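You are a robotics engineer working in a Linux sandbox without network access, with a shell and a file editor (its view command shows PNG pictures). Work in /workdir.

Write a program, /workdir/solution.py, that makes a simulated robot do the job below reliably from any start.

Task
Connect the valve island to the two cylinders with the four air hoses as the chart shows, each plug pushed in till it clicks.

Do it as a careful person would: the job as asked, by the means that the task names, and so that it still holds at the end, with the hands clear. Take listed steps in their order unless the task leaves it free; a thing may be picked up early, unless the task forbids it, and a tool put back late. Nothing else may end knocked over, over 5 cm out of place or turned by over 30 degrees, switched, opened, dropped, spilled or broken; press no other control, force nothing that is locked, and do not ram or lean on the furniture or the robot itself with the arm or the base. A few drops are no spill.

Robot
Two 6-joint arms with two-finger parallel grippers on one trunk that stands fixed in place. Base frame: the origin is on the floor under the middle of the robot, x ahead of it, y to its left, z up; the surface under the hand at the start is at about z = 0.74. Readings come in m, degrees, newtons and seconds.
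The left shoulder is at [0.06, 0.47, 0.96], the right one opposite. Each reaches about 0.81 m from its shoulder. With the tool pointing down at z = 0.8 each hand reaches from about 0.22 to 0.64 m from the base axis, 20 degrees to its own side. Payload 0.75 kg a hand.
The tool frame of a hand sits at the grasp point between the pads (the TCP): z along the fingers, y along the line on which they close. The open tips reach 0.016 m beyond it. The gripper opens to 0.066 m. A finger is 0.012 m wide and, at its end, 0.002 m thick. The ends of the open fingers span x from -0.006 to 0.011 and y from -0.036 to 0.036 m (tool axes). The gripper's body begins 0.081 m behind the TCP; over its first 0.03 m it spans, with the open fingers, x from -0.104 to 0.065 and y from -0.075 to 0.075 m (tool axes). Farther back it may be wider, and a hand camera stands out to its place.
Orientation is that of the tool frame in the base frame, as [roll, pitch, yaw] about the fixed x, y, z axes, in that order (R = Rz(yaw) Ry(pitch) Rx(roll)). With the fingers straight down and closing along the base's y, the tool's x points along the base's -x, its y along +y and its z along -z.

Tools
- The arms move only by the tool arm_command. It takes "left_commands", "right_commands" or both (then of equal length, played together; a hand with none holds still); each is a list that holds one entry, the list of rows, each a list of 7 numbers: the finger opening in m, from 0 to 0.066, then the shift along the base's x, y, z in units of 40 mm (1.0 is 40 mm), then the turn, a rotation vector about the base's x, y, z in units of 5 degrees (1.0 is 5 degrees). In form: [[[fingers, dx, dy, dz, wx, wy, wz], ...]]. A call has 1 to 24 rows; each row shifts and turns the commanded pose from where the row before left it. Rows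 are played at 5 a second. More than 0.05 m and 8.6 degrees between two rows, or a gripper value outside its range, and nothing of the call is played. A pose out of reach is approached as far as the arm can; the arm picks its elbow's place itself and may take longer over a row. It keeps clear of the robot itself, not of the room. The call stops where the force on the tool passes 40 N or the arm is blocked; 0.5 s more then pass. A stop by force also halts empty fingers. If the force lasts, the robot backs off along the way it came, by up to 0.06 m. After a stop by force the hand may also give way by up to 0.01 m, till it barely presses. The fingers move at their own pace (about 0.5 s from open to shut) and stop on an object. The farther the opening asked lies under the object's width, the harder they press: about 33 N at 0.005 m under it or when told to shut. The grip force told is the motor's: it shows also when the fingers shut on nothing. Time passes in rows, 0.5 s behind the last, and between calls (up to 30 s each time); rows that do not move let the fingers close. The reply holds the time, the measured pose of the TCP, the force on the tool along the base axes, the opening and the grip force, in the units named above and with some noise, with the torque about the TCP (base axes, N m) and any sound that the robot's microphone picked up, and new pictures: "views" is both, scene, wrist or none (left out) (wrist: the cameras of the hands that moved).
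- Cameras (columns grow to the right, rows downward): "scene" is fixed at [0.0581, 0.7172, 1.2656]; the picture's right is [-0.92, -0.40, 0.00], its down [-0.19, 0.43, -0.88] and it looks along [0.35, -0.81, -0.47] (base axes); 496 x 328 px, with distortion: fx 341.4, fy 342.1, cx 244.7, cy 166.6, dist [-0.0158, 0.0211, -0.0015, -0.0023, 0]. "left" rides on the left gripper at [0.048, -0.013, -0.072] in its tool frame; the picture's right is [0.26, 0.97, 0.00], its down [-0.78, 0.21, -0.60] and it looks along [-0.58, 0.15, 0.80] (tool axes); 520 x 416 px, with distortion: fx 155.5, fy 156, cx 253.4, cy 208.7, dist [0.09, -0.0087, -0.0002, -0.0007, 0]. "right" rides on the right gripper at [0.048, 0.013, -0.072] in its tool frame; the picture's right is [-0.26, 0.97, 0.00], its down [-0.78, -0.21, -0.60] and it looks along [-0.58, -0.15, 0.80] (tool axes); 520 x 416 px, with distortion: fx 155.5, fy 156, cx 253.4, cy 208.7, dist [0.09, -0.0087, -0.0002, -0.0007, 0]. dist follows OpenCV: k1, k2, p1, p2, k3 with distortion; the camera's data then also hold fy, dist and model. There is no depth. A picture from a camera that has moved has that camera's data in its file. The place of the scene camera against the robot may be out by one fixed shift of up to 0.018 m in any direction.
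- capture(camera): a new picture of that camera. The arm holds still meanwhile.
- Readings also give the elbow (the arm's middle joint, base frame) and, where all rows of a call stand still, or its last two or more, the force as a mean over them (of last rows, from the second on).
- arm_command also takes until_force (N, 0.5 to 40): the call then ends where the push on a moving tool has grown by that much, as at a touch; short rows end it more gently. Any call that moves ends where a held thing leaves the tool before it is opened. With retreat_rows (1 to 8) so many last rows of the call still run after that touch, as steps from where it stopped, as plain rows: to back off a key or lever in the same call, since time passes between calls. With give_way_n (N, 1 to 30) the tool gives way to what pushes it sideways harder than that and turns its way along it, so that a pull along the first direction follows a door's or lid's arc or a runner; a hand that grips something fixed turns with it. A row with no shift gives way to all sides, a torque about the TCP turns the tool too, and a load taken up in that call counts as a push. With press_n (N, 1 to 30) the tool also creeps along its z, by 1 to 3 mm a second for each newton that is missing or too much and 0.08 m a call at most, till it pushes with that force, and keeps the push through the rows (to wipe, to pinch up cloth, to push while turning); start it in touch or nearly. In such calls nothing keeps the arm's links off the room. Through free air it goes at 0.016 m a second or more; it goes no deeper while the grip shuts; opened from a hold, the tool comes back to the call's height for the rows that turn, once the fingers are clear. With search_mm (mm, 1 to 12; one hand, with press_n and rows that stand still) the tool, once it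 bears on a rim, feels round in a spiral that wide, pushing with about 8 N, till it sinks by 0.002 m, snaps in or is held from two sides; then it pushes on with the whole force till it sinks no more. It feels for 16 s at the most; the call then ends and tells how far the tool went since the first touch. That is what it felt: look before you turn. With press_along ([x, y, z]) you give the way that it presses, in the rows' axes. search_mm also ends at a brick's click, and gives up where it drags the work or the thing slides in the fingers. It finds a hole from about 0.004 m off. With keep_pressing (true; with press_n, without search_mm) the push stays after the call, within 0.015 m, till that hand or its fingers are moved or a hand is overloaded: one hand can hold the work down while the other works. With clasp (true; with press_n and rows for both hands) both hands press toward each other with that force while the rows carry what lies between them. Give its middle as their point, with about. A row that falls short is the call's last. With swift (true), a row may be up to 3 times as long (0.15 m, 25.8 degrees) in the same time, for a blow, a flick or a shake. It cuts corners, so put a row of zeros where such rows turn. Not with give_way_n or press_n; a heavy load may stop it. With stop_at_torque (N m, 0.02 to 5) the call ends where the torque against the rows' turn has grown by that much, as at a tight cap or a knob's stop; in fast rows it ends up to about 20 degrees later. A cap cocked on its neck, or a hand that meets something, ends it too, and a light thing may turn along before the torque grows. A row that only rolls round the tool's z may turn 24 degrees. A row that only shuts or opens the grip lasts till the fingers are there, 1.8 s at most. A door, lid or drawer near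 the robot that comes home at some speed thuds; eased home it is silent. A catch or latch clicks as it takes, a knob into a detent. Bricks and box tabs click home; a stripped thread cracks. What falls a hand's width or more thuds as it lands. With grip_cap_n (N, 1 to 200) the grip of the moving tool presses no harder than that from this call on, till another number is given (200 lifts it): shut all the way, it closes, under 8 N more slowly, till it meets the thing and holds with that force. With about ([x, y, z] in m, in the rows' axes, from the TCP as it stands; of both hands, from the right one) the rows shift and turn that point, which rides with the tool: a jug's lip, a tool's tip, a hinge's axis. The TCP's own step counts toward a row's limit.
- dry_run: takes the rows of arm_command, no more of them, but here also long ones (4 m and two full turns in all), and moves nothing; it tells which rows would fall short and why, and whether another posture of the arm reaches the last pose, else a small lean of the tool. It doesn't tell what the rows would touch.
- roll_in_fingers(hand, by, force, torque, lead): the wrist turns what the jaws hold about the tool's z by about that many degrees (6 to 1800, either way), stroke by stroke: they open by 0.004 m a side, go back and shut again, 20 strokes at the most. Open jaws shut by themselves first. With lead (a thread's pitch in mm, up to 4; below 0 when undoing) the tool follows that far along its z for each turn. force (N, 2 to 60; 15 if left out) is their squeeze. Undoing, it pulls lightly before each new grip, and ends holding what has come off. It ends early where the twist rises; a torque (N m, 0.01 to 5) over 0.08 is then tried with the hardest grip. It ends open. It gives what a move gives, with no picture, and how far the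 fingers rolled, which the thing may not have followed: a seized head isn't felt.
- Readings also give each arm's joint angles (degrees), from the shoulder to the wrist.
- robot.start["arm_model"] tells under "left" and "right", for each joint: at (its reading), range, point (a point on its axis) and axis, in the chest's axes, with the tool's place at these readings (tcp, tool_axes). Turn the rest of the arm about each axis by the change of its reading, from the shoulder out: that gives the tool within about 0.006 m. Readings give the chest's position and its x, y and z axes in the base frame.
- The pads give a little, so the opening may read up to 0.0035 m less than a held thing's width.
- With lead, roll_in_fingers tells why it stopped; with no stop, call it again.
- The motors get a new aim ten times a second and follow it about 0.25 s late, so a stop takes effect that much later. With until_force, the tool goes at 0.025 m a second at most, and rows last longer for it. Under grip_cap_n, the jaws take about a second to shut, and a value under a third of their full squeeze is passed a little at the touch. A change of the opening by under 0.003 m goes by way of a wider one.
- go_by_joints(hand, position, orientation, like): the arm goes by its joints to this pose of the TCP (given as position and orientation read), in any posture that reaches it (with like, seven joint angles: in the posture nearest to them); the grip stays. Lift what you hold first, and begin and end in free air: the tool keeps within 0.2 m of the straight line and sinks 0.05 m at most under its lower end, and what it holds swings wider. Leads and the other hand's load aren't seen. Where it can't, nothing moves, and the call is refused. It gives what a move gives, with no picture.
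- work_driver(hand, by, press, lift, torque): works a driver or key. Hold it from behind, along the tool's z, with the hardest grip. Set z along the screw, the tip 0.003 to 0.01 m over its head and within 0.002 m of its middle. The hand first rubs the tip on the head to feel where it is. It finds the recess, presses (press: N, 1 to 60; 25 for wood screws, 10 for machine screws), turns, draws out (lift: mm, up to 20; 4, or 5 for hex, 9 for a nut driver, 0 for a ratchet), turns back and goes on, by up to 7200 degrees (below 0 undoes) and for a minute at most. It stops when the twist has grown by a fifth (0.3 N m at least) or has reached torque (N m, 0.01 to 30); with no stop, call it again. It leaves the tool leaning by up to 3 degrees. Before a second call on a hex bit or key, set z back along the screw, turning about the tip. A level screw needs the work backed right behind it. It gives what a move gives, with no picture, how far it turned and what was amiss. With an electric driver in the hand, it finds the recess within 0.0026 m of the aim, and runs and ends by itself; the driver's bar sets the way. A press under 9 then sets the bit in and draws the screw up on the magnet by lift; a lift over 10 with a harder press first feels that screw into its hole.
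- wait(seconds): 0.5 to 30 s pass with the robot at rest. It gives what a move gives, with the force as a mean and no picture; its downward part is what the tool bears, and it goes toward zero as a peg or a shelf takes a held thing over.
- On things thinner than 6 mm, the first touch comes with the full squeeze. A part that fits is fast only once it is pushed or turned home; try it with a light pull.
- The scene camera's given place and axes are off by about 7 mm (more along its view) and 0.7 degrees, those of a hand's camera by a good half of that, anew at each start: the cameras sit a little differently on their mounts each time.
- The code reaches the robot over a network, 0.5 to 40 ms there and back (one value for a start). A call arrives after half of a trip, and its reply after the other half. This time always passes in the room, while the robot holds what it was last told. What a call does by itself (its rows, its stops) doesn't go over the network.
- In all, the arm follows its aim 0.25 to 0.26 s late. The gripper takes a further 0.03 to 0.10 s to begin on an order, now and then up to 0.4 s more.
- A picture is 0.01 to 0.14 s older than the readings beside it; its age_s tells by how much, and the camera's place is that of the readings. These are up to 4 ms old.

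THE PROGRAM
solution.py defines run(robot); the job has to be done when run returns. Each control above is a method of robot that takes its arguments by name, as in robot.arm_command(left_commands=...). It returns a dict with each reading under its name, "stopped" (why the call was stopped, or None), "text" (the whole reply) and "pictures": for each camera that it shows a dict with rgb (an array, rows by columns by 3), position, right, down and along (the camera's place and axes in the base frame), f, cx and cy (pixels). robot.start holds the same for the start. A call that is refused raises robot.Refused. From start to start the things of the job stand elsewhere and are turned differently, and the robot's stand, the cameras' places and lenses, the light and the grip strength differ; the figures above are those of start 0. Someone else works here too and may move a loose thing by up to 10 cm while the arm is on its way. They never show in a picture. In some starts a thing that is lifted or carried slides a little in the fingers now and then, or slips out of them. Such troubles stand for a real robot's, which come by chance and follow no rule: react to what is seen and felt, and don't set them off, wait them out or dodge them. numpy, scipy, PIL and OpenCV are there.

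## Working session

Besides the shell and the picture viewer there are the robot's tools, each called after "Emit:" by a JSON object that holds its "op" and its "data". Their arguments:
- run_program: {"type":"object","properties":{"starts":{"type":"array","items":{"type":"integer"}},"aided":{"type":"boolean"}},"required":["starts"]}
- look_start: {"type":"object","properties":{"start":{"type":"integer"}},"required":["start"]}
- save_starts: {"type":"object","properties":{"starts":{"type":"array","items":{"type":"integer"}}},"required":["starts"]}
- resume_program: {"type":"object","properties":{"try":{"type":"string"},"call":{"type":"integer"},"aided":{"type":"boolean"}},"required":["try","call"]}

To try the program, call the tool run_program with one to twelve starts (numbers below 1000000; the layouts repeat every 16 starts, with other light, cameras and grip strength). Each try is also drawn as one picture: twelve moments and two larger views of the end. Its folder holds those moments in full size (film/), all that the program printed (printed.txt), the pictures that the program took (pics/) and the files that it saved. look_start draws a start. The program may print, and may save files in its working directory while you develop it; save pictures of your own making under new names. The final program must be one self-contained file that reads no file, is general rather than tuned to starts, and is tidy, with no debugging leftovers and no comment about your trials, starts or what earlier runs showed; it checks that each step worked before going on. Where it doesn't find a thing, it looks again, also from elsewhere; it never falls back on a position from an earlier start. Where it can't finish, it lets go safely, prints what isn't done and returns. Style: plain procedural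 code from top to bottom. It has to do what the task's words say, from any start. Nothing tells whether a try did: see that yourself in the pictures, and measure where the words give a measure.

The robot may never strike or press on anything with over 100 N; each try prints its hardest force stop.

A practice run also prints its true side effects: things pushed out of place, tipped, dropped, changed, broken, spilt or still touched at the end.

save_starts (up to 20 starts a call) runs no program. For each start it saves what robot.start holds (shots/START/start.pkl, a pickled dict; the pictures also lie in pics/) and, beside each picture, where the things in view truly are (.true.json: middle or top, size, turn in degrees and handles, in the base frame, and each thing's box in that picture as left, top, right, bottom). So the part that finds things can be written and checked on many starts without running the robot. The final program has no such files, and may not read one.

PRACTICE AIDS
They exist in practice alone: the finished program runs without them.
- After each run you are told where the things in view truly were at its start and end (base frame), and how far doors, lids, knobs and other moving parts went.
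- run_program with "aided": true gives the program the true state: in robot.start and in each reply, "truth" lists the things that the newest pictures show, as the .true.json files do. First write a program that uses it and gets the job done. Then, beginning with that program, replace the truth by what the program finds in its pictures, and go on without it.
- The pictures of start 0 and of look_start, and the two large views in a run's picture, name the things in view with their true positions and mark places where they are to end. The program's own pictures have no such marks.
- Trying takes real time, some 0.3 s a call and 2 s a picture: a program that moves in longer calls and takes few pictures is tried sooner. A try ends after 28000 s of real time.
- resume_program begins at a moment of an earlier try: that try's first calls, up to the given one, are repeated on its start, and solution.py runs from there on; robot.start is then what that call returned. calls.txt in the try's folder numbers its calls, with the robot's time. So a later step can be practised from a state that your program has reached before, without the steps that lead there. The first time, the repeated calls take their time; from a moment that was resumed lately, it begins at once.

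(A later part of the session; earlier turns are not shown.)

Emit:
{"op": "run_program", "data": {"starts": [44,46,47,42,40,35,39,41,32,45], "aided": true}}

```text
start 44: the program ran to its end; ended at 803 s after 591 calls; force stops 0; side effects: none; picture: runs/027_start44/film.png
truly, at the start (base frame, m): blue hose middle [0.416, 0.0, 0.744]; hose plug middle [0.399, 0.29, 0.748], turned 3.0 degrees; hose plug middle [0.433, -0.289, 0.748], turned -177.0 degrees; yellow hose middle [0.341, -0.084, 0.745]; hose plug middle [0.28, 0.199, 0.748], turned 13.0 degrees; hose plug middle [0.399, -0.367, 0.748], turned -164.0 degrees; blue hose middle [0.348, 0.01, 0.745]; hose plug middle [0.305, 0.296, 0.748], turned 19.0 degrees; hose plug middle [0.372, -0.277, 0.755], turned 176.0 degrees; yellow hose middle [0.248, 0.02, 0.744]; hose plug middle [0.234, 0.31, 0.748], turned 3.0 degrees; hose plug middle [0.263, -0.27, 0.748], turned -177.0 degrees; air line chart middle [0.732, -0.046, 0.898], turned -100.0 degrees
truly, at the end (base frame, m): blue hose middle [0.317, -0.05, 0.761]; hose plug middle [0.455, 0.066, 0.788], turned -91.0 degrees; hose plug middle [0.455, -0.18, 0.788], turned -89.0 degrees; yellow hose middle [0.343, -0.125, 0.774]; hose plug middle [0.455, 0.026, 0.788], turned -91.0 degrees; hose plug middle [0.455, -0.33, 0.788], turned -90.0 degrees; blue hose middle [0.335, 0.027, 0.768]; hose plug middle [0.455, 0.18, 0.788], turned -90.0 degrees; yellow hose middle [0.343, 0.13, 0.768]; hose plug middle [0.455, 0.33, 0.788], turned -90.0 degrees; hose plug middle [0.455, -0.066, 0.788], turned -90.0 degrees
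Setback: the plug sat badly in the fingers
Setback: the plug sat badly in the fingers
All eight plugs have clicked in.
calls 529 real 1387 s

start 46: the program ran to its end; ended at 631 s after 446 calls; force stops 0; side effects: none; picture: runs/027_start46/film.png
truly, at the start (base frame, m): blue hose middle [0.397, -0.151, 0.747]; hose plug middle [0.434, 0.137, 0.748], turned -3.0 degrees; hose plug middle [0.373, -0.44, 0.748], turned 177.0 degrees; yellow hose middle [0.372, -0.03, 0.744]; hose plug middle [0.419, 0.256, 0.748], turned -5.0 degrees; hose plug middle [0.342, -0.317, 0.748], turned -178.0 degrees; blue hose middle [0.382, -0.167, 0.745]; hose plug middle [0.371, 0.121, 0.748], turned -6.0 degrees; hose plug middle [0.411, -0.456, 0.748], turned -179.0 degrees; yellow hose middle [0.27, -0.12, 0.744]; hose plug middle [0.263, 0.17, 0.748], turned 2.0 degrees; hose plug middle [0.278, -0.41, 0.748], turned -178.0 degrees; air line chart middle [0.72, -0.071, 0.898], turned -94.0 degrees
truly, at the end (base frame, m): blue hose middle [0.35, -0.132, 0.749]; hose plug middle [0.41, 0.148, 0.748], turned -23.0 degrees; hose plug middle [0.329, -0.419, 0.748], turned -180.0 degrees; yellow hose middle [0.348, 0.041, 0.752]; hose plug middle [0.34, 0.325, 0.749], turned 4.0 degrees; hose plug middle [0.455, -0.166, 0.788], turned -90.0 degrees; blue hose middle [0.323, 0.076, 0.751]; hose plug middle [0.455, -0.126, 0.788], turned -90.0 degrees; yellow hose middle [0.279, -0.23, 0.755]; hose plug middle [0.455, -0.074, 0.788], turned -90.0 degrees; hose plug middle [0.275, -0.495, 0.749], turned -164.0 degrees
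Setback: the port 1A was not found
Setback: the port 1A was not found
Setback: the port 1A was not found
Setback: the port 1A was not found
Setback: the port 1A was not found
Setback: the port 1A was not found
Setback: the port 1A was not found
Not connected: GATE IN, GATE OUT, 1A, PUSHER OUT, PUSHER IN
calls 412 real 967 s

start 47: the program ran to its end; ended at 530 s after 349 calls; force stops 0; side effects: none; picture: runs/027_start47/film.png
truly, at the start (base frame, m): blue hose middle [0.4, -0.089, 0.744]; hose plug middle [0.399, 0.201, 0.748], turned 0.0 degrees; hose plug middle [0.402, -0.38, 0.748], turned -180.0 degrees; yellow hose middle [0.368, 0.074, 0.744]; hose plug middle [0.399, 0.362, 0.748], turned -6.0 degrees; hose plug middle [0.337, -0.214, 0.748], turned 174.0 degrees; blue hose middle [0.281, -0.083, 0.744]; hose plug middle [0.282, 0.207, 0.748], turned 0.0 degrees; hose plug middle [0.282, -0.373, 0.748], turned -179.0 degrees; yellow hose middle [0.284, 0.105, 0.746]; hose plug middle [0.238, 0.383, 0.748], turned -1.0 degrees; hose plug middle [0.434, -0.127, 0.748], turned -132.0 degrees
truly, at the end (base frame, m): blue hose middle [0.343, 0.169, 0.754]; hose plug middle [0.312, 0.45, 0.749], turned 11.0 degrees; hose plug middle [0.455, -0.026, 0.788], turned -90.0 degrees; yellow hose middle [0.281, -0.128, 0.752]; hose plug middle [0.455, 0.026, 0.788], turned -90.0 degrees; hose plug middle [0.266, -0.396, 0.748], turned -166.0 degrees; blue hose middle [0.279, -0.085, 0.744]; hose plug middle [0.293, 0.205, 0.748], turned -4.0 degrees; hose plug middle [0.291, -0.374, 0.748], turned -176.0 degrees; yellow hose middle [0.349, 0.123, 0.755]; hose plug middle [0.35, 0.408, 0.749], turned 168.0 degrees; hose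 plug middle [0.416, -0.142, 0.751], turned -28.0 degrees
Setback: a plug was no longer where it had been seen
Setback: a plug was no longer where it had been seen
Setback: the plug sat badly in the fingers
Setback: a plug was no longer where it had been seen
Setback: a plug was no longer where it had been seen
Setback: a plug was no longer where it had been seen
Setback: a plug was no longer where it had been seen
Not connected: GATE IN, GATE OUT, 1A, 2B, PUSHER OUT, PUSHER IN
calls 305 real 902 s

start 42: the program ran to its end; ended at 998 s after 717 calls; force stops 0; side effects: none; picture: runs/027_start42/film.png
truly, at the start (base frame, m): blue hose middle [0.447, -0.05, 0.744]; hose plug middle [0.444, 0.24, 0.748], turned 0.0 degrees; hose plug middle [0.449, -0.34, 0.748], turned -180.0 degrees; yellow hose middle [0.482, 0.174, 0.744]; hose plug middle [0.479, 0.464, 0.748], turned 1.0 degrees; hose plug middle [0.486, -0.116, 0.748], turned -179.0 degrees; blue hose middle [0.35, 0.02, 0.745]; hose plug middle [0.262, 0.289, 0.748], turned 33.0 degrees; hose plug middle [0.371, -0.267, 0.748], turned -178.0 degrees; yellow hose middle [0.337, 0.092, 0.744]; hose plug middle [0.367, 0.381, 0.748], turned -6.0 degrees; hose plug middle [0.311, -0.197, 0.748], turned 175.0 degrees
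truly, at the end (base frame, m): blue hose middle [0.389, -0.081, 0.752]; hose plug middle [0.505, 0.116, 0.788], turned -90.0 degrees; hose plug middle [0.405, -0.36, 0.748], turned -174.0 degrees; yellow hose middle [0.429, 0.213, 0.752]; hose plug middle [0.409, 0.499, 0.749], turned 10.0 degrees; blue hose middle [0.361, 0.128, 0.764]; hose plug middle [0.505, 0.23, 0.788], turned -90.0 degrees; hose plug middle [0.505, 0.024, 0.788], turned -89.0 degrees; yellow hose middle [0.301, -0.066, 0.751]; hose plug middle [0.505, 0.076, 0.788], turned -90.0 degrees; hose plug middle [0.264, -0.319, 0.749], turned -163.0 degrees
Setback: the plug sat badly in the fingers
Setback: a plug was no longer where it had been seen
Setback: a plug was no longer where it had been seen
Setback: the fingers missed the plug
Setback: the plug sat badly in the fingers
Setback: the plug sat badly in the fingers
Setback: the plug sat badly in the fingers
Not connected: GATE IN, PUSHER OUT, PUSHER IN
calls 653 real 1590 s

start 40: the program ran to its end; ended at 688 s after 522 calls; force stops 0; side effects: none; picture: runs/027_start40/film.png
truly, at the start (base frame, m): blue hose middle [0.412, 0.061, 0.746]; hose plug middle [0.377, 0.348, 0.748], turned 10.0 degrees; hose plug middle [0.424, -0.228, 0.748], turned 179.0 degrees; yellow hose middle [0.382, 0.085, 0.745]; hose plug middle [0.412, 0.372, 0.748], turned 0.0 degrees; hose plug middle [0.309, -0.196, 0.748], turned 163.0 degrees; blue hose middle [0.348, 0.124, 0.746]; hose plug middle [0.317, 0.412, 0.748], turned 6.0 degrees; hose plug middle [0.384, -0.164, 0.748], turned -171.0 degrees; yellow hose middle [0.248, 0.021, 0.744]; hose plug middle [0.231, 0.311, 0.748], turned 3.0 degrees; hose plug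 middle [0.265, -0.268, 0.748], turned -177.0 degrees
truly, at the end (base frame, m): blue hose middle [0.345, 0.02, 0.76]; hose plug middle [0.455, 0.116, 0.788], turned -91.0 degrees; hose plug middle [0.455, -0.13, 0.788], turned -89.0 degrees; yellow hose middle [0.345, 0.173, 0.764]; hose plug middle [0.455, 0.38, 0.788], turned -90.0 degrees; hose plug middle [0.455, -0.016, 0.788], turned -90.0 degrees; blue hose middle [0.311, 0.128, 0.761]; hose plug middle [0.455, 0.23, 0.788], turned 140.0 degrees; hose plug middle [0.455, 0.024, 0.788], turned -86.0 degrees; yellow hose middle [0.333, -0.102, 0.764]; hose plug middle [0.455, 0.076, 0.788], turned -90.0 degrees; hose plug middle [0.455, -0.28, 0.788], turned -90.0 degrees
Setback: the plug sat badly in the fingers
All eight plugs have clicked in.
calls 455 real 1092 s

start 35: the program ran to its end; ended at 687 s after 497 calls; force stops 0; side effects: none; picture: runs/027_start35/film.png
truly, at the start (base frame, m): blue hose middle [0.443, 0.142, 0.744]; hose plug middle [0.441, 0.432, 0.748], turned 1.0 degrees; hose plug middle [0.443, -0.149, 0.748], turned -180.0 degrees; yellow hose middle [0.431, 0.035, 0.744]; hose plug middle [0.433, 0.325, 0.748], turned 0.0 degrees; hose plug middle [0.432, -0.255, 0.748], turned -180.0 degrees; blue hose middle [0.36, 0.097, 0.744]; hose plug middle [0.348, 0.386, 0.748], turned 0.0 degrees; hose plug middle [0.375, -0.193, 0.748], turned -177.0 degrees; yellow hose middle [0.357, 0.153, 0.746]; hose plug middle [0.405, 0.439, 0.748], turned -10.0 degrees; hose plug middle [0.295, -0.13, 0.748], turned 163.0 degrees
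truly, at the end (base frame, m): blue hose middle [0.366, -0.01, 0.76]; hose plug middle [0.505, -0.13, 0.788], turned -89.0 degrees; yellow hose middle [0.394, 0.178, 0.767]; hose plug middle [0.505, 0.38, 0.788], turned -90.0 degrees; hose plug middle [0.505, -0.016, 0.788], turned -90.0 degrees; blue hose middle [0.361, 0.129, 0.763]; hose plug middle [0.505, 0.23, 0.788], turned -90.0 degrees; hose plug middle [0.505, 0.024, 0.788], turned -89.0 degrees; yellow hose middle [0.381, -0.101, 0.769]; hose plug middle [0.505, -0.28, 0.788], turned -90.0 degrees
All eight plugs have clicked in.
calls 447 real 1093 s

start 39: the program ran to its end; ended at 717 s after 509 calls; force stops 1, the hardest at 40 N; side effects: none; picture: runs/027_start39/film.png
truly, at the start (base frame, m): blue hose middle [0.451, 0.077, 0.744]; hose plug middle [0.44, 0.364, 0.748], turned -7.0 degrees; hose plug middle [0.476, -0.21, 0.748], turned 179.0 degrees; yellow hose middle [0.435, -0.002, 0.746]; hose plug middle [0.486, 0.283, 0.748], turned -9.0 degrees; hose plug middle [0.423, -0.291, 0.748], turned 179.0 degrees; blue hose middle [0.374, 0.104, 0.744]; hose plug middle [0.427, 0.389, 0.748], turned -13.0 degrees; hose plug middle [0.352, -0.184, 0.748], turned 180.0 degrees; yellow hose middle [0.316, 0.183, 0.744]; hose plug middle [0.342, 0.472, 0.748], turned -3.0 degrees; hose plug middle [0.289, -0.106, 0.748], turned 175.0 degrees
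truly, at the end (base frame, m): blue hose middle [0.363, 0.143, 0.762]; hose plug middle [0.505, 0.23, 0.788], turned -90.0 degrees; hose plug middle [0.505, 0.024, 0.788], turned -89.0 degrees; yellow hose middle [0.393, 0.181, 0.766]; hose plug middle [0.505, 0.38, 0.788], turned -89.0 degrees; hose plug middle [0.505, -0.016, 0.788], turned -90.0 degrees; blue hose middle [0.372, -0.041, 0.762]; hose plug middle [0.505, 0.116, 0.788], turned -91.0 degrees; hose plug middle [0.505, -0.13, 0.788], turned -90.0 degrees; yellow hose middle [0.38, -0.104, 0.773]; hose plug middle [0.505, 0.076, 0.788], turned -90.0 degrees; hose plug middle [0.505, -0.28, 0.788], turned -90.0 degrees
Setback: the plug sat badly in the fingers
All eight plugs have clicked in.
calls 464 real 1188 s

start 41: the program ran to its end; ended at 891 s after 619 calls; force stops 0; side effects: none; picture: runs/027_start41/film.png
truly, at the start (base frame, m): blue hose middle [0.456, -0.017, 0.745]; hose plug middle [0.501, 0.268, 0.748], turned 1.0 degrees; hose plug middle [0.393, -0.3, 0.748], turned 169.0 degrees; yellow hose middle [0.423, 0.16, 0.745]; hose plug middle [0.479, 0.444, 0.748], turned -7.0 degrees; hose plug middle [0.383, -0.127, 0.748], turned 179.0 degrees; blue hose middle [0.426, 0.048, 0.746]; hose plug middle [0.442, 0.337, 0.748], turned -5.0 degrees; hose plug middle [0.441, -0.241, 0.748], turned -180.0 degrees; yellow hose middle [0.309, 0.097, 0.744]; hose plug middle [0.3, 0.387, 0.748], turned 2.0 degrees; hose plug middle [0.318, -0.193, 0.748], turned -178.0 degrees
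truly, at the end (base frame, m): blue hose middle [0.378, 0.16, 0.763]; hose plug middle [0.505, 0.23, 0.788], turned -91.0 degrees; hose plug middle [0.505, 0.023, 0.788], turned -88.0 degrees; yellow hose middle [0.394, 0.181, 0.761]; hose plug middle [0.505, 0.38, 0.788], turned -89.0 degrees; hose plug middle [0.504, -0.016, 0.788], turned -90.0 degrees; blue hose middle [0.402, 0.001, 0.76]; hose plug middle [0.505, 0.116, 0.788], turned -90.0 degrees; hose plug middle [0.505, -0.13, 0.788], turned -89.0 degrees; yellow hose middle [0.383, -0.104, 0.762]; hose plug middle [0.505, 0.076, 0.788], turned -90.0 degrees; hose plug middle [0.505, -0.28, 0.788], turned -90.0 degrees
Setback: the plug sat badly in the fingers
Setback: a plug was no longer where it had been seen
Setback: a plug was no longer where it had been seen
Setback: the plug sat badly in the fingers
All eight plugs have clicked in.
calls 562 real 1455 s

start 32: the program ran to its end; ended at 744 s after 588 calls; force stops 0; side effects: none; picture: runs/027_start32/film.png
truly, at the start (base frame, m): blue hose middle [0.418, -0.058, 0.744]; hose plug middle [0.418, 0.232, 0.748], turned 0.0 degrees; hose plug middle [0.417, -0.348, 0.748], turned 180.0 degrees; yellow hose middle [0.346, 0.045, 0.748]; hose plug middle [0.324, 0.318, 0.748], turned 20.0 degrees; hose plug middle [0.222, -0.194, 0.748], turned 133.0 degrees; blue hose middle [0.355, -0.09, 0.746]; hose plug middle [0.286, 0.19, 0.748], turned 21.0 degrees; hose plug middle [0.37, -0.377, 0.748], turned 171.0 degrees; yellow hose middle [0.301, -0.003, 0.744]; hose plug middle [0.384, 0.274, 0.748], turned -14.0 degrees; hose plug middle [0.26, -0.285, 0.748], turned -176.0 degrees; air line chart middle [0.726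, 0.056, 0.898], turned -97.0 degrees
truly, at the end (base frame, m): blue hose middle [0.315, -0.051, 0.761]; hose plug middle [0.455, 0.066, 0.788], turned -90.0 degrees; hose plug middle [0.455, -0.18, 0.788], turned -90.0 degrees; yellow hose middle [0.343, 0.13, 0.771]; hose plug middle [0.455, 0.33, 0.788], turned -90.0 degrees; hose plug middle [0.455, -0.066, 0.788], turned -90.0 degrees; blue hose middle [0.311, 0.077, 0.766]; hose plug middle [0.455, 0.18, 0.788], turned -90.0 degrees; hose plug middle [0.455, -0.026, 0.788], turned -92.0 degrees; yellow hose middle [0.331, -0.151, 0.767]; hose plug middle [0.455, 0.026, 0.788], turned -90.0 degrees; hose plug middle [0.455, -0.33, 0.788], turned -92.0 degrees
All eight plugs have clicked in.
calls 503 real 1261 s

start 45: the program ran to its end; ended at 723 s after 519 calls; force stops 0; side effects: none; picture: runs/027_start45/film.png
truly, at the start (base frame, m): blue hose middle [0.459, -0.063, 0.745]; hose plug middle [0.403, 0.219, 0.748], turned 24.0 degrees; hose plug middle [0.475, -0.352, 0.748], turned -177.0 degrees; yellow hose middle [0.439, 0.039, 0.744]; hose plug middle [0.459, 0.329, 0.748], turned -2.0 degrees; hose plug middle [0.427, -0.251, 0.748], turned 178.0 degrees; blue hose middle [0.38, -0.095, 0.744]; hose plug middle [0.329, 0.191, 0.748], turned 10.0 degrees; hose plug middle [0.43, -0.38, 0.748], turned -170.0 degrees; yellow hose middle [0.307, -0.015, 0.744]; hose plug middle [0.303, 0.275, 0.748], turned 1.0 degrees; hose plug middle [0.311, -0.305, 0.748], turned -179.0 degrees
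truly, at the end (base frame, m): blue hose middle [0.396, -0.073, 0.759]; hose plug middle [0.505, 0.017, 0.788], turned -92.0 degrees; hose plug middle [0.505, -0.23, 0.788], turned -90.0 degrees; yellow hose middle [0.394, 0.073, 0.764]; hose plug middle [0.505, 0.28, 0.788], turned -89.0 degrees; hose plug middle [0.505, -0.116, 0.788], turned -90.0 degrees; blue hose middle [0.362, 0.025, 0.762]; hose plug middle [0.505, 0.13, 0.788], turned -90.0 degrees; hose plug middle [0.505, -0.076, 0.788], turned -90.0 degrees; yellow hose middle [0.382, -0.202, 0.764]; hose plug middle [0.505, -0.024, 0.788], turned -90.0 degrees; hose plug middle [0.504, -0.38, 0.788], turned -90.0 degrees
Setback: the plug sat badly in the fingers
All eight plugs have clicked in.
calls 471 real 1150 s
```

```bash
cd /workdir; ls; ls dev runs | head -150; wc -l src/*.py; cat src/f_job.py
```

```text
__pycache__
dev
pics
runs
shots
solution.py
src
start0
v
dev:
T.py
ba0.pkl
ba0.py
ba1.py
br.sh
build.sh
carve.py
carve2.py
close.pkl
dbg.py
e1.py
e10.py
e11.py
e2.py
e3.py
e4.py
e5.py
e6.py
e7.py
e8.py
e9.py
ed.py
edge.py
ends.pkl
endsresa.pkl
endsresb.pkl
endsresc.pkl
endsresd.pkl
fine.py
fing.py
geo.py
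grid.py
held.pkl
heldfits.pkl
hyst.py
hyst2.py
hyst3.py
k1.py
k2.py
k3.py
kin.py
lags.pkl
lay.py
lib0.py
model0.py
rig.pkl
sm.py
src_018
src_020
src_023
src_026
ss.py
stiff.py
stiff2.py
stiff3.py
t1.py
t10.py
t11.py
t12.py
t13.py
t14.py
t2.py
t20.py
t21.py
t22.py
t23.py
t24.py
t25.py
t26.py
t27.py
t28.py
t29.py
t3.py
t30.py
t31.py
t32.py
t33.py
t34.py
t35.py
t36.py
t37.py
t38.py
t4.py
t40.py
t41.py
t42.py
t43.py
t5.py
t6.py
t7.py
t8.py
t9.py
takes.py
tr.py
vw.py

runs:
002_start9
003_start0
004_start0
005_start0
006_start0
007_start0
007_start5
008_start0
009_start0
010_start0
011_start0
012_start0
013_start0
014_start0
014_start1
014_start2
014_start3
014_start4
014_start5
014_start6
014_start7
015_start10
015_start11
015_start12
015_start13
015_start14
015_start15
015_start8
015_start9
016_start0
017_start0
017_start2
017_start8
018_start0
018_start1
018_start2
018_start8
019_start0
020_start0
020_start1
020_start13
020_start2
020_start5
020_start8
021_start1
022_start1
023_start0
023_start13
023_start15
023_start2
023_start4
023_start5
   63 src/a_base.py
  155 src/b_pic.py
  157 src/c_see.py
  141 src/d_plug.py
  190 src/e_arm.py
  587 src/f_job.py
 1293 total


# ---------------------------------------------------------------- finding the rig and the hoses

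SURVEY_HEIGHT = 0.21
SURVEY_SPOTS = [(-0.17, 0.27), (-0.06, 0.28), (-0.09, 0.15), (-0.17, 0.15), (-0.08, 0.42), (-0.17, 0.42)]


def find_rig(cell):
    """Sets each arm's frame to the rig's, and finds where the cameras sit on the hands."""
    arms = [cell[hand] for hand in HANDS]
    views = {arm["hand"]: [picture(arm)] for arm in arms}
    marks, found = rig_marks(PORT_Y), {}
    for x, y, tilt in ((-0.17, 0.17, 30), (-0.20, 0.13, 25), (-0.15, 0.22, 30), (-0.22, 0.20, 35)):
        move([(arm, (np.array([x, arm["side"] * y, 0.19]), attitude(0, tilt * DEG))) for arm in arms], look=True)
        for arm in arms:
            views[arm["hand"]].append(picture(arm))
            arm["eye"] = locate_camera(views[arm["hand"]])
            pose, support = search_rig(look(arm), marks, pose_now(arm), 0.16)
            rings = np.nansum(support[marks[:, 9] == RING]) / 16
            say(arm["hand"], "eye", arm["eye"] / MM, "rig", pose[0] / MM, edge_share(support), rings)  #DBG
            if edge_share(support) > 0.9 and rings > 1.0:
                found[arm["hand"]] = pose, read_pose(cell["reply"], arm["hand"])
        if len(found) == 2:
            seen, read = (found["left"][k][0] - found["right"][k][0] for k in (0, 1))
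            if abs(np.linalg.norm(seen) - np.linalg.norm(read)) < 0.025:
                cell["heading"] = turn(wrap(np.arctan2(seen[1], seen[0]) - np.arctan2(read[1], read[0])) * Z)
                for arm in arms:
                    pose, reading = found[arm["hand"]]
                    arm["table fit"] = pose[0] - cell["heading"] @ reading[0], pose[1] @ reading[1].T
                return
    check(False, "the valve island was not found")


def spot(x, y):
    return {"at": np.array([x, y, HEX_FLAT])}


def apart(one, other):
    return np.linalg.norm((one["at"] - other["at"])[:2])


def coloured_ground(view, pose):
    """Points of the table, in the rig's frame, that a hose covers in this picture."""
    rows, columns = np.nonzero((view["blue"] > 0.14) | (view["yellow"] > 0.14))
    if not len(rows):
        return np.zeros((0, 3))
    lines = sight_lines(view, np.c_[columns, rows]) @ pose[1].T
    lines = lines[lines[:, 2] < -0.45]
    eye = pose[0] + pose[1] @ view["eye"]
    points = eye + lines * (0.004 - eye[2]) / lines[:, 2:]
    return points[points[:, 0] < PLATE_FRONT]


def surroundings(end, ends, hoses):
    """Points of the plugs and hoses around a plug, without its own."""
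    body = lattice(np.arange(-0.014, 0.011, 0.004), [-HEX_CORNER, 0, HEX_CORNER], [HEX_FLAT])
    points = np.vstack([hoses] + [e["at"] + body @ turn(e["yaw"] * Z).T for e in ends if e is not end])
    return points[np.abs((points - end["at"]) @ turn(end["yaw"] * Z)[:, 1]) > 0.0085]


def room(end):
    """The free width beside a plug's axis where the fingers go, to its left and to its right."""
    along, across, _ = ((end["around"] - end["at"]) @ turn(end["yaw"] * Z)).T
    across = across[(along < 0.005) & (along > -0.004 - end["around"][:, 2])]
    return np.array([min([0.03, *(k * across)[k * across > 0]]) for k in (1, -1)])


def roomy(end):
    return room(end).min() > 0.012


def clear_berth(arm, end):
    """A free spot near a plug to lay it down on, as its x and its distance to the arm's side."""
    aside = max(arm["side"] * end["at"][1], 0.15)
    taken = end["around"][np.abs(arm["side"] * end["around"][:, 1] - aside) < 0.025, 0]
    return max(np.arange(-0.15, -0.055, 0.01),
               key=lambda x: min([0.03, *np.abs(taken - x)]) - 0.05 * abs(x - end["at"][0])), aside


def before_port(port, distance, height=PORT_Z):
    return np.array([-distance, PORT_Y[port], height])


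def plugged_in(end, eye, ports):
    """Whether what looks like a plug on the table is one that sits in a port."""
    line = unit(end["at"] - eye)
    return abs(end["yaw"]) < 50 * DEG and any(
        np.linalg.norm(np.cross(line, before_port(port, HEX_FRONT) - eye)) < 0.025 for port in ports)


def loose_ends(arm, span):
    """The plugs that lie on the table in the arm's picture."""
    view, (place, axes) = look(arm), pose_now(arm)
    ends = [end for each in COLOUR_KIND for end in find_ends(view, place, axes, each, span)]
    mark(arm, "ends", view, {"marks": np.vstack([np.zeros((0, 10))] + [e["marks"] for e in ends]), "support": np.concatenate([[]] + [e["support"] for e in ends])})  #DBG
    say("     ", arm["hand"], "sees", *ends_text(ends))  #DBG
    ends = [e for e in ends if e["quality"] > 1.7 and e["metal"] > 0.2
            and e["at"][0] + max(TIP * np.cos(e["yaw"]), 0) < 0
            and not plugged_in(e, place + axes @ view["eye"], arm["cell"]["filled"])]
    hoses = coloured_ground(view, (place, axes))
    for end in ends:
        end["around"] = surroundings(end, ends, hoses)
    return ends


def over_table(arm, x, aside):
    """A pose for looking down on the arm's own side, with the picture square to the rig."""
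    return np.array([x, arm["side"] * aside, SURVEY_HEIGHT]), attitude(-arm["side"] * 15 * DEG)


def look_down(arm, x, aside):
    """The plugs on the arm's own side, as seen from over this spot."""
    arm["shift"], arm["lean"] = arm["table fit"]
    arm["grip"] = WIDE
    move([(arm, over_table(arm, x, aside))], look=True)
    return [e for e in loose_ends(arm, 0.3) if arm["side"] * (e["at"][1] + 0.12 * np.sin(e["yaw"])) > 0]


def survey(arm, wanted, count=1, likely=()):
    """Looks down from spot after spot till so many wanted plugs have shown clearly."""
    ends = []
    for x, aside in np.roll([*likely, *SURVEY_SPOTS], -arm["cell"]["setbacks"], axis=0):
        ends = distinct(ends + [e for e in look_down(arm, x, aside) if wanted(e)], 0.015)
        if sum(e["quality"] > 2.1 for e in ends) >= count:
            return [e for e in ends if e["quality"] > 2.1]
    return ends[:count]


# ---------------------------------------------------------------- picking a plug up and laying it down

TILT = 15 * DEG         # of the fingers against a held plug, which keeps them off the port's face
CARRY_HEIGHT = 0.075
EDGE_ZONE = 0.245       # ahead of the robot's middle; the table's edge is close behind
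LANES = (-0.175, -0.135)  # where plugs are laid down, well away from the table's edge and the rig


def raised(pose, height):
    """A pose higher up, from which what was between the fingers still shows between them."""
    across = pose[1][:, 1]
    return pose[0] + height * (Z - across[2] * across) / (1 - across[2] ** 2), pose[1]


def grasp_pose(arm, end, lean, opening=0.03, offset=(0, 0, 0)):
    """The pose with the finger ends on the table beside a plug, and the wrist leaning back by lean."""
    for yaw in end["yaw"] - arm["side"] * np.arange(0, 60, 3) * DEG:
        axes = attitude(yaw, TILT + lean * max(np.cos(yaw), 0), -lean * np.sin(yaw))
        corners = lattice([-0.005, 0.005], [-opening / 2 - 0.001, opening / 2 + 0.001], [0]) @ axes.T
        depth = (HEX_FLAT + corners[:, 2].min()) / -axes[2, 2]
        place = end["at"] + turn(end["yaw"] * Z) @ offset + axes @ [-FINGER_X, 0, depth - FINGER_END]
        if abs(joints_for(arm, (place, axes))[5]) < 163 * DEG:
            break
    return place, axes


def choose_lean(arm, end):
    """The least lean that keeps the hand clear of the rig or, near the robot, within the arm's reach."""
    from_rig = 23 * DEG - np.arctan((-end["at"][0] - 0.022) / 0.08)
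    if from_rig > 0:
        return min(from_rig, 30 * DEG)
    for spare, most in ((0.012, 24), (0.004, 32)):
        for lean in -np.arange(0, most + 1, 4) * DEG:
            place, axes = grasp_pose(arm, end, lean)
            if in_reach(arm, (place - [spare, 0, 0.01], axes)):
                return lean
    return lean


def sight_end(arm, end, span, within):
    """The same plug in a new picture."""
    ends = [e for e in loose_ends(arm, span) if e["colour"] == end["colour"] and apart(e, end) < within]
    check(ends, "a plug was no longer where it had been seen")
    return min(ends, key=lambda e: apart(e, end))


def lower(arm, pose):
    """Creeps down toward the pose till the fingers are felt to stand on the table."""
    move([(arm, raised(pose, 0.017))], 0.02)
    stalls = 0
    for _ in range(12):
        left = pose[0] - pose_now(arm)[0]
        step = np.clip(-0.3 * left[2], 0.003, 0.005)
        done = creep(arm, np.r_[left[:2], -step], Z)
        stalls = stalls + 1 if (pose[0] - pose_now(arm)[0] - left)[2] < 0.45 * step else 0
        load = arm["cell"]["reply"][arm["hand"] + "_contact_force"][2]
        say("    lower", (pose_now(arm)[0] - pose[0]) / MM, force_text(arm))  #DBG
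        near = left[2] > -0.011
        if not done or left[2] > 0.008 or stalls > 2 - near or stalls and load > (12 if near else 18):
            break
    ease(arm)


def hover(arm, end):
    """Brings the hand over a plug, with the camera over the hose, and follows the plug if it was moved."""
    arm["grip"] = 0.045
    for _ in range(3):
        expected = end
        move([(arm, raised(grasp_pose(arm, end, choose_lean(arm, end)), 0.09))], look=True)
        end = sight_end(arm, end, 0.18, 0.13)
        if apart(end, expected) < 0.02:
            break
    arm["berth"] = clear_berth(arm, end)
    say(arm["hand"], "take", end["colour"], end["at"] / MM, end["yaw"] / DEG, "lean", choose_lean(arm, end) / DEG, "room", room(end) / MM, "berth", *arm["berth"])  #DBG
    return end


def grasp(arm, end, opening, offset):
    """Closes the fingers on a plug, at an offset from its middle, and lifts it."""
    lean, arm["grip"] = choose_lean(arm, end), 0.028
    move([(arm, raised(grasp_pose(arm, end, lean, opening), 0.03))], 0.02, look=True)
    end = sight_end(arm, end, 0.07, 0.015)
    pose, arm["grip"] = grasp_pose(arm, end, lean, opening, offset), opening
    lower(arm, pose)
    say("  down", (pose_now(arm)[0] - pose[0]) / MM, force_text(arm), "seen z %.1f" % (end["at"][2] / MM))  #DBG
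    set_grip(arm, 0.0)
    place, axes = pose_now(arm)
    middle = axes.T @ (end["at"] - np.r_[place[:2], pose[0][2] + 0.0005]) * [1, 0, 1]
    heading = unit(axes.T @ turn(end["yaw"] * Z)[:, 0] * [1, 0, 1])
    arm["plug"] = {"colour": end["colour"], "pose": (middle, upright(heading))}
    arm["thinnest"] = 0.002 if offset[0] > HEX_FRONT else 0.010
    say("  grasped", middle / MM, "off", (place - pose[0]) / MM, grip_width(arm))  #DBG
    check(holding(arm), "the fingers missed the plug")
    move([(arm, raised(pose, 0.03))], 0.012)


def take(arm, end):
    """Picks a plug up by its hexagon.  One that is hemmed in is first drawn clear by its nipple."""
    end = hover(arm, end)
    if not roomy(end):
        grasp(arm, end, 0.012, [0.023, 0, 0])
        x, aside = arm["berth"]
        put_down(arm)
        end = hover(arm, dict(spot(x, arm["side"] * aside), colour=end["colour"], yaw=arm["side"] * 90 * DEG))
    inner = np.clip(room(end) - 0.003, 0.011, 0.014)
    grasp(arm, end, float(inner.sum()), [-0.004, (inner[0] - inner[1]) / 2, 0])


def upright(heading):
    """The frame of a plug between the fingers that points this way."""
    return np.c_[heading, Y, np.cross(heading, Y)]


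def plug_pose(arm, tip, yaw=0.0, roll=0.0, dip=0.0):
    """The tool's pose that puts the held plug's tip at this point, with the nose down by dip."""
    middle, frame = arm["plug"]["pose"]
    axes = attitude(yaw, TILT, roll)
    for _ in range(3):
        axes = turn(np.cross(axes @ frame[:, 0], turn(yaw * Z) @ turn(dip * Y) @ X)) @ axes
    return tip - axes @ (middle + TIP * frame[:, 0]), axes


def over_berth(arm, height):
    """The pose with the held plug so high over the place where it is to lie, pointing outward."""
    x, aside = arm["berth"]
    return plug_pose(arm, np.array([x, arm["side"] * (aside + TIP), HEX_CORNER + height]), arm["side"] * 90 * DEG)


def draw_back(arm):
    """Lifts the tool over the plugs and ports around it, and away from the rig."""
    place, axes = pose_now(arm)
    move([(arm, (np.array([min(place[0], -0.07), place[1], max(place[2], CARRY_HEIGHT)]), axes))], 0.02)


def let_go(arm):
    """Opens a little and draws the fingers off upward and back."""
    arm["plug"] = None
    set_grip(arm, max(0.026, min(arm["grip"], grip_width(arm))))
    place, axes = pose_now(arm)
    if place[2] < 0.1:
        move([(arm, (place - 0.03 * axes[:, 2], axes))], 0.01, push=0)
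        move([(arm, (np.array([np.clip(place[0], -0.17, -0.08), place[1], 0.14]), axes))], push=0)


def put_down(arm):
    move([(arm, over_berth(arm, 0.03))], 0.015)
    lower(arm, over_berth(arm, 0))
    let_go(arm)


def bring_forward(arm):
    """Lays plugs that lie near the table's edge farther in, before a hose can drag them over it."""
    cell = arm["cell"]
    drawn = any(PORT_Y[valve] * arm["side"] < 0 and valve in cell["filled"] for _, valve, _ in CHART)
    for end in look_down(arm, -0.15, 0.33):
        if end["quality"] > 2.1 and (cell["heading"].T @ (end["at"] - arm["table fit"][0]))[0] < EDGE_ZONE:
            take(arm, end)
            if drawn and arm["berth"][1] > 0.28:
                arm["berth"] = LANES[0], 0.42
            put_down(arm)


def draw_out(holder, seeker, colour):
    """Draws a hose aside by one end and lays that down; returns its other end, now near the middle.

    Of the two hoses of a colour the rear one is taken first.  When the other's turn comes,
    the first one's loose end lies more than a hose's length from the end in the hand.
    """
    filled, side = holder["cell"]["filled"], holder["side"]
    twins = sum(each == colour and valve not in filled for each, valve, _ in CHART)
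    lane = LANES[sum(valve in filled and PORT_Y[valve] * side < 0 for _, valve, _ in CHART)]
    ends = survey(holder, lambda e: e["colour"] == colour, twins, [(-0.06, 0.28)] * (twins == 1))
    check(ends, "no " + colour + " plug was found")
    far = max(ends, key=lambda e: (abs(e["at"][0] - lane) < 0.025 and side * e["at"][1] > 0.38,
                                   roomy(e), -e["at"][0]))
    # Only the last hose may keep more slack.  A hose is drawn on while its other end is hidden.
    least = np.clip(side * far["at"][1], 0.32 if len(filled) == len(CHART) - 1 else 0.41, 0.46)
    for aside in np.arange(least, 0.495, 0.03):
        if aside > least or apart(far, spot(lane, side * aside)) > 0.04:
            if not holder["plug"]:
                take(holder, far)
            holder["berth"], far = (lane, aside), spot(lane, side * aside)
            move([(holder, over_berth(holder, 0.03))], 0.015)
        ends = survey(seeker, lambda e: e["colour"] == colour and apart(e, far) < HOSE_LENGTH + 0.04,
                      1, [(lane + 0.035, HOSE_LENGTH - aside)])
        ends.sort(key=lambda e: abs(apart(e, far) - HOSE_LENGTH))
        say("  drawn", aside, *ends_text(ends), [room(e) / MM for e in ends])  #DBG
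        if ends:
            break
    if holder["plug"]:
        put_down(holder)
    check(ends, "the other end of a " + colour + " hose was not found")
    return ends[0]


# ---------------------------------------------------------------- plugging in

# Forces to push with, each with how far the plug may run on under it.
PUSHES = [(5, 0.002), (8, 0.002), (12, 0.002), (15, 0.003), (18, 0.004), (20, 0.005), (22, 0.006),
          (24, 0.008), (24, 0.010)]
CATCH_DEPTH = 0.0085    # where the nipple meets the catch in its port


def tip_now(arm):
    (place, axes), (middle, frame) = pose_now(arm), arm["plug"]["pose"]
    return place + axes @ (middle + TIP * frame[:, 0])


def facing(arm, tip, dip=0.0):
    """The pose with the held plug's tip at this point and facing the rig."""
    return plug_pose(arm, tip, 0, arm["roll"], dip)


def measure_plug(arm):
    """Finds how the plug sits in the fingers, and checks that it can be pushed home like that."""
    view, colour, (middle, frame) = picture(arm), arm["plug"]["colour"], arm["plug"]["pose"]
    view["eye"] = arm["eye"]
    middle, level = middle * [1, 0, 1], upright(unit(frame[:, 0] * [1, 0, 1]))
    sight = unit((middle - view["eye"]) * [1, 0, 1])
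    fits = []
    for away, along, pitch, roll in lattice([0, -0.002, 0.003, 0.006], [0, -0.004, 0.004],
                                            np.array([0, -7, 7, -14, 14]) * DEG, [0, 30 * DEG]):
        guess = middle + away * sight + along * level[:, 0], level @ turn(pitch * Y) @ turn(roll * X)
        fit = fit_plug(view, colour, guess, guess, [0.004, 0.0003, 0.001, 0.1, 0.12, 0.015], (4, 3, 2, 1.5, 1.5))
        change = abs((fit["pose"][0] - middle) @ level[:, 2]) / MM + abs(fit["pose"][1][:, 0] @ level[:, 2]) / DEG
        fits.append((fit["boot"] + fit["metal"] + 0.1 * fit["tip"] - 0.01 * change, fit))
    arm["plug"] = plug = max(fits, key=lambda f: f[0])[1]
    middle, frame = plug["pose"]
    mark(arm, "held", view, plug)  #DBG
    say(arm["hand"], "held", held_text(arm), "reach", free_depth(arm) / MM)  #DBG
    check(plug["boot"] > 0.45 and plug["metal"] > 0.35 and np.arcsin(frame[2, 0]) < 30 * DEG
          and free_depth(arm) > CATCH_DEPTH + 0.0005 and middle[0] > -0.008 and middle[2] < 0.014,
          "the plug sat badly in the fingers")


def free_depth(arm):
    """How deep the held plug can go before the fingers meet the port's ring."""
    middle, frame = arm["plug"]["pose"]
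    return TIP + RING_X - ((FINGER_FRONT - middle) @ frame[:, 0]).max()


def sight_rig(arm, port, guesses=None):
    """Corrects the arm's pose from its picture of the rig; tells whether the port showed in it.

    Guesses are sideways errors of the pose to start from; without them the rig is searched for.
    """
    view, prior = look(arm), pose_now(arm)
    if arm["plug"]:
        middle, frame = arm["plug"]["pose"]
        hide(view, np.array([middle + (x * X + radius * HEXAGON) @ frame.T for x, radius in
                             ((-TIP, HEX_FLAT), (HEX_FRONT, HEX_CORNER), (HEX_FRONT, 0.003), (TIP, 0.002))]))
    centre, ring = port_centre(port), ring_marks(port, 16)
    top = segment((0, centre[1] - 0.016, BLOCK_TOP), (0, centre[1] + 0.016, BLOCK_TOP), 16, Z, DARK)
    marks = np.vstack([rig_marks([name for name in PORT_Y if name not in arm["cell"]["filled"]]), top, ring, ring])
    if guesses is None:
        fits = [refine_in_rig(view, marks, prior, prior, [0.01] * 3 + [0.04] * 3, (5, 3, 2, 1.5)),
                search_rig(view, marks, prior, 0.03)]
    else:
        # A pitch about the port with a shift along the line of sight looks nearly the same.
        fits = []
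        for pitch, aside in lattice([0, -3, 3], guesses):
            swing = turn(pitch * DEG * Y)
            place, axes = centre + swing @ (prior[0] - centre) + aside * Y, swing @ prior[1]
            guess = place + 0.002 * pitch * unit(centre - place - axes @ view["eye"]), axes
            fits.append(refine_in_rig(view, marks, guess, guess, [0.004] * 3 + [0.015] * 3, (5, 3, 2, 1.5)))
    pose, support = max(fits, key=lambda f: np.nansum(f[1]) - 0.5 * abs(turn_between(prior[1], f[0][1])[1]) / DEG)
    shown = edge_share(support) > 0.5 and np.nansum(support[-len(ring):]) > 0.3 * len(ring)
    say("  rig", (pose[0] - prior[0]) / MM, turn_between(prior[1], pose[1]) / DEG, "edge", edge_share(support), "ring", np.nansum(support[-16:]) / 16, "all", int(np.nansum(support)))  #DBG
    mark(arm, "rig", view, {"marks": seen_from(marks, *pose), "support": support, "fit": pose, "port": port, "filled": list(arm["cell"]["filled"]), "guesses": guesses})  #DBG
    if shown:
        set_pose_now(arm, pose)
    return shown


def sight_port(arm, port):
    """Finds, with the hand still empty, how the arm's readings err in front of a port.

    Where the port lies far across, the hand leans toward its own shoulder.
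    """
    for roll in np.arange(0, 36, 5) * DEG:
        arm["roll"] = -arm["side"] * roll
        axes = attitude(0, TILT, arm["roll"])
        if joints_for(arm, (before_port(port, 0.012) - 0.006 * axes[:, 2], axes))[2] > 50 * DEG:
            break
    arm["grip"] = WIDE
    for distance, aside in ((0.06, 0), (0.08, 0.02), (0.06, -0.02)):
        move([(arm, (before_port(port, distance, 0.11) + aside * Y, axes))], look=True)
        if sight_rig(arm, port):
            arm["port fit"] = arm["shift"], arm["lean"]
            arm["shift"], arm["lean"] = arm["table fit"]
            return
    check(False, "the port " + port + " was not found")


def creep_to(arm, tip, look=False):
    creep(arm, tip - tip_now(arm), X, look)
    say("    creep", (tip_now(arm) - tip) / MM)  #DBG


def line_up(arm, port, mouth):
    """Brings the plug's tip to the port's mouth, looking again as it comes closer."""
    for aside in arm["side"] * np.array([-3, -10, 5]) * MM:
        move([(arm, facing(arm, mouth + [-0.024, aside, 0.002]))], 0.02, look=True)
        if not sight_rig(arm, port, [0, -0.005, 0.005, -0.01, 0.01]):
            continue
        move([(arm, facing(arm, mouth - 0.016 * X))], 0.005)
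        joints = joints_now(arm)
        creep_to(arm, mouth - 0.012 * X)
        creep_to(arm, mouth - 0.008 * X, look=True)
        if sight_rig(arm, port, [0]):
            say("  seen", (tip_now(arm) - before_port(port, 0)) / MM, true_tip(arm, port))  #DBG
            creep_to(arm, mouth - 0.005 * X)
            learn_sag(arm, joints)
            for depth in (-0.0025, 0, 0.0025):
                creep_to(arm, mouth + depth * X)
            return
    check(False, "the port " + port + " was not made out")


def push(arm, mouth, pushes, deepest=0.03):
    """Pushes harder and harder till the plug snaps in; returns how deep its tip seems to be."""
    cell = arm["cell"]
    for force, run_on in pushes:
        depth = (tip_now(arm) - mouth)[0]
        if cell["snapped"] or cell["reply"]["stopped"] or depth > deepest:
            break
        move([(arm, facing(arm, mouth + (depth + run_on) * X))], 0.004, push=force)
        say("   push", force, (tip_now(arm) - mouth) / MM, force_text(arm), grip_width(arm), cell["snapped"])  #DBG
    return (tip_now(arm) - mouth)[0]


def grip_boot(arm, mouth, gap):
    """Grips a plug that sticks in its port anew by the boot, where the fingers bear on the hexagon's shoulder."""
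    ease(arm)
    set_grip(arm, 0.026)
    heading = np.array([-np.cos(TILT), 0, np.sin(TILT)])
    bearing = np.array([FINGER_X - 0.007, 0, FINGER_END - 0.010])
    arm["plug"]["pose"] = bearing + (gap - HEX_REAR) * heading, upright(heading)
    for short in (0.012, 0.005):
        move([(arm, facing(arm, mouth + (CATCH_DEPTH - short) * X))], 0.005)
    for short in (0.002, 0, 0):
        creep_to(arm, mouth + (CATCH_DEPTH - short) * X)
    set_grip(arm, 0.0)
    say("  boot", (tip_now(arm) - mouth) / MM, grip_width(arm))  #DBG


def push_home(arm, mouth):
    """Pushes a plug that has begun to go in past the catch, by the boot if it slides in the fingers."""
    cell = arm["cell"]
    in_bore = push(arm, mouth, PUSHES[2:3]) > 0.006
    push(arm, mouth, PUSHES[3:], min(0.013, free_depth(arm) - 0.0005))
    for gap in (0.002, 0.005, 0.002):
        if in_bore and not cell["snapped"]:
            grip_boot(arm, mouth, gap)
            push(arm, mouth, PUSHES[2:])
    if cell["snapped"] and not cell["reply"]["stopped"]:
        move([(arm, facing(arm, mouth + ((tip_now(arm) - mouth)[0] + 0.002) * X))], 0.004, push=15)
        say("   seat", (tip_now(arm) - mouth) / MM, force_text(arm))  #DBG


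def plug_in(arm, port):
    """Puts the held plug into its port, trying a little to each side where it meets the rim."""
    cell, error = arm["cell"], np.zeros(3)
    draw_back(arm)
    arm["shift"], arm["lean"] = arm["port fit"]
    for dy, dz in ((0, -0.3), (0, 0.5), (0, -1.5), (1.3, -0.3), (-1.3, -0.3), (0, 1.7)):
        move([(arm, facing(arm, before_port(port, 0.07, 0.055), 20 * DEG))], 0.02, look=True)
        measure_plug(arm)
        mouth, cell["snapped"] = before_port(port, 0) + error + np.array([0, dy, dz]) * MM, False
        say(" try", port, dy, dz, "error", error / MM, "roll", arm["roll"] / DEG)  #DBG
        line_up(arm, port, mouth)
        touch = (tip_now(arm) - mouth)[0]
        depth = push(arm, mouth, PUSHES[:2])
        if depth > min(0.003, touch + 0.0015):
            push_home(arm, mouth)
        else:
            # The camera misjudges along its line of sight, and the place of the face tells by how much.
            place, axes = pose_now(arm)
            sight = tip_now(arm) - place - axes @ arm["eye"]
            error = np.clip(mouth[0] + depth + 0.0008, -0.005, 0.005) * sight / sight[0]
        ease(arm)
        if cell["snapped"]:
            cell["filled"].append(port)
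            cell["snapped"] = False
            say("RESULT", port)  #DBG
            let_go(arm)
            return
        move([(arm, facing(arm, mouth - 0.015 * X))], 0.005, push=0)
    check(False, "the plug did not go into " + port)


# ---------------------------------------------------------------- the job

SETBACKS = 24           # in all, before the program gives up


def step_aside(arm):
    arm["shift"], arm["lean"] = arm["table fit"]
    move([(arm, over_table(arm, -0.15, 0.33))], push=0)


def stand_clear(cell):
    """Lays down whatever is held and lifts both hands away from the work."""
    for arm in (cell[hand] for hand in HANDS):
        try:
            if arm["plug"] and holding(arm):
                arm["shift"], arm["lean"] = arm["table fit"]
                draw_back(arm)
                move([(arm, over_berth(arm, 0.06))], 0.02)
                put_down(arm)
        except (RuntimeError, cell["robot"].Refused) as trouble:
            print("While laying a plug down:", trouble)
        ease(arm)
        let_go(arm)
        if "table fit" in arm:
            step_aside(arm)


def connect(cell, colour, port):
    """Finds the plug for a port, picks it up and plugs it in."""
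    arm, other = (cell[hand] for hand in (HANDS if PORT_Y[port] > 0 else HANDS[::-1]))
    for each in (other, arm) if cell["filled"] else (other,):
        if cell["setbacks"] % 3 < 2:
            bring_forward(each)
    if abs(PORT_Y[port]) < 0.1:
        end = draw_out(other, arm, colour)
    else:
        ends = survey(arm, lambda e: e["colour"] == colour, 1, [(-0.14, 0.38)])
        check(ends, "the " + colour + " plug for " + port + " was not found")
        end = ends[0]
    sight_port(arm, port)
    take(arm, end)
    plug_in(arm, port)
    step_aside(arm)
    snapshot(cell, port)  #DBG


def run(robot):
    cell = new_cell(robot)
    steps = [(colour, valve) for colour, valve, _ in CHART]
    steps += sorted(((colour, port) for colour, _, port in CHART), key=lambda step: abs(PORT_Y[step[1]]))
    for _ in range(SETBACKS):
        try:
            if "table fit" not in cell["left"]:
                find_rig(cell)
            for colour, port in steps:
                if port not in cell["filled"]:
                    connect(cell, colour, port)
                    cell["setbacks"] = 0
            break
        except (RuntimeError, robot.Refused) as trouble:
            say("FAILED", trouble)  #DBG
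            print("Setback:", trouble)
            cell["setbacks"] += 1
            stand_clear(cell)
            snapshot(cell, "fail")  #DBG
    missing = [port for port in PORT_Y if port not in cell["filled"]]
    print("Not connected: " + ", ".join(missing) if missing else "All eight plugs have clicked in.")
```

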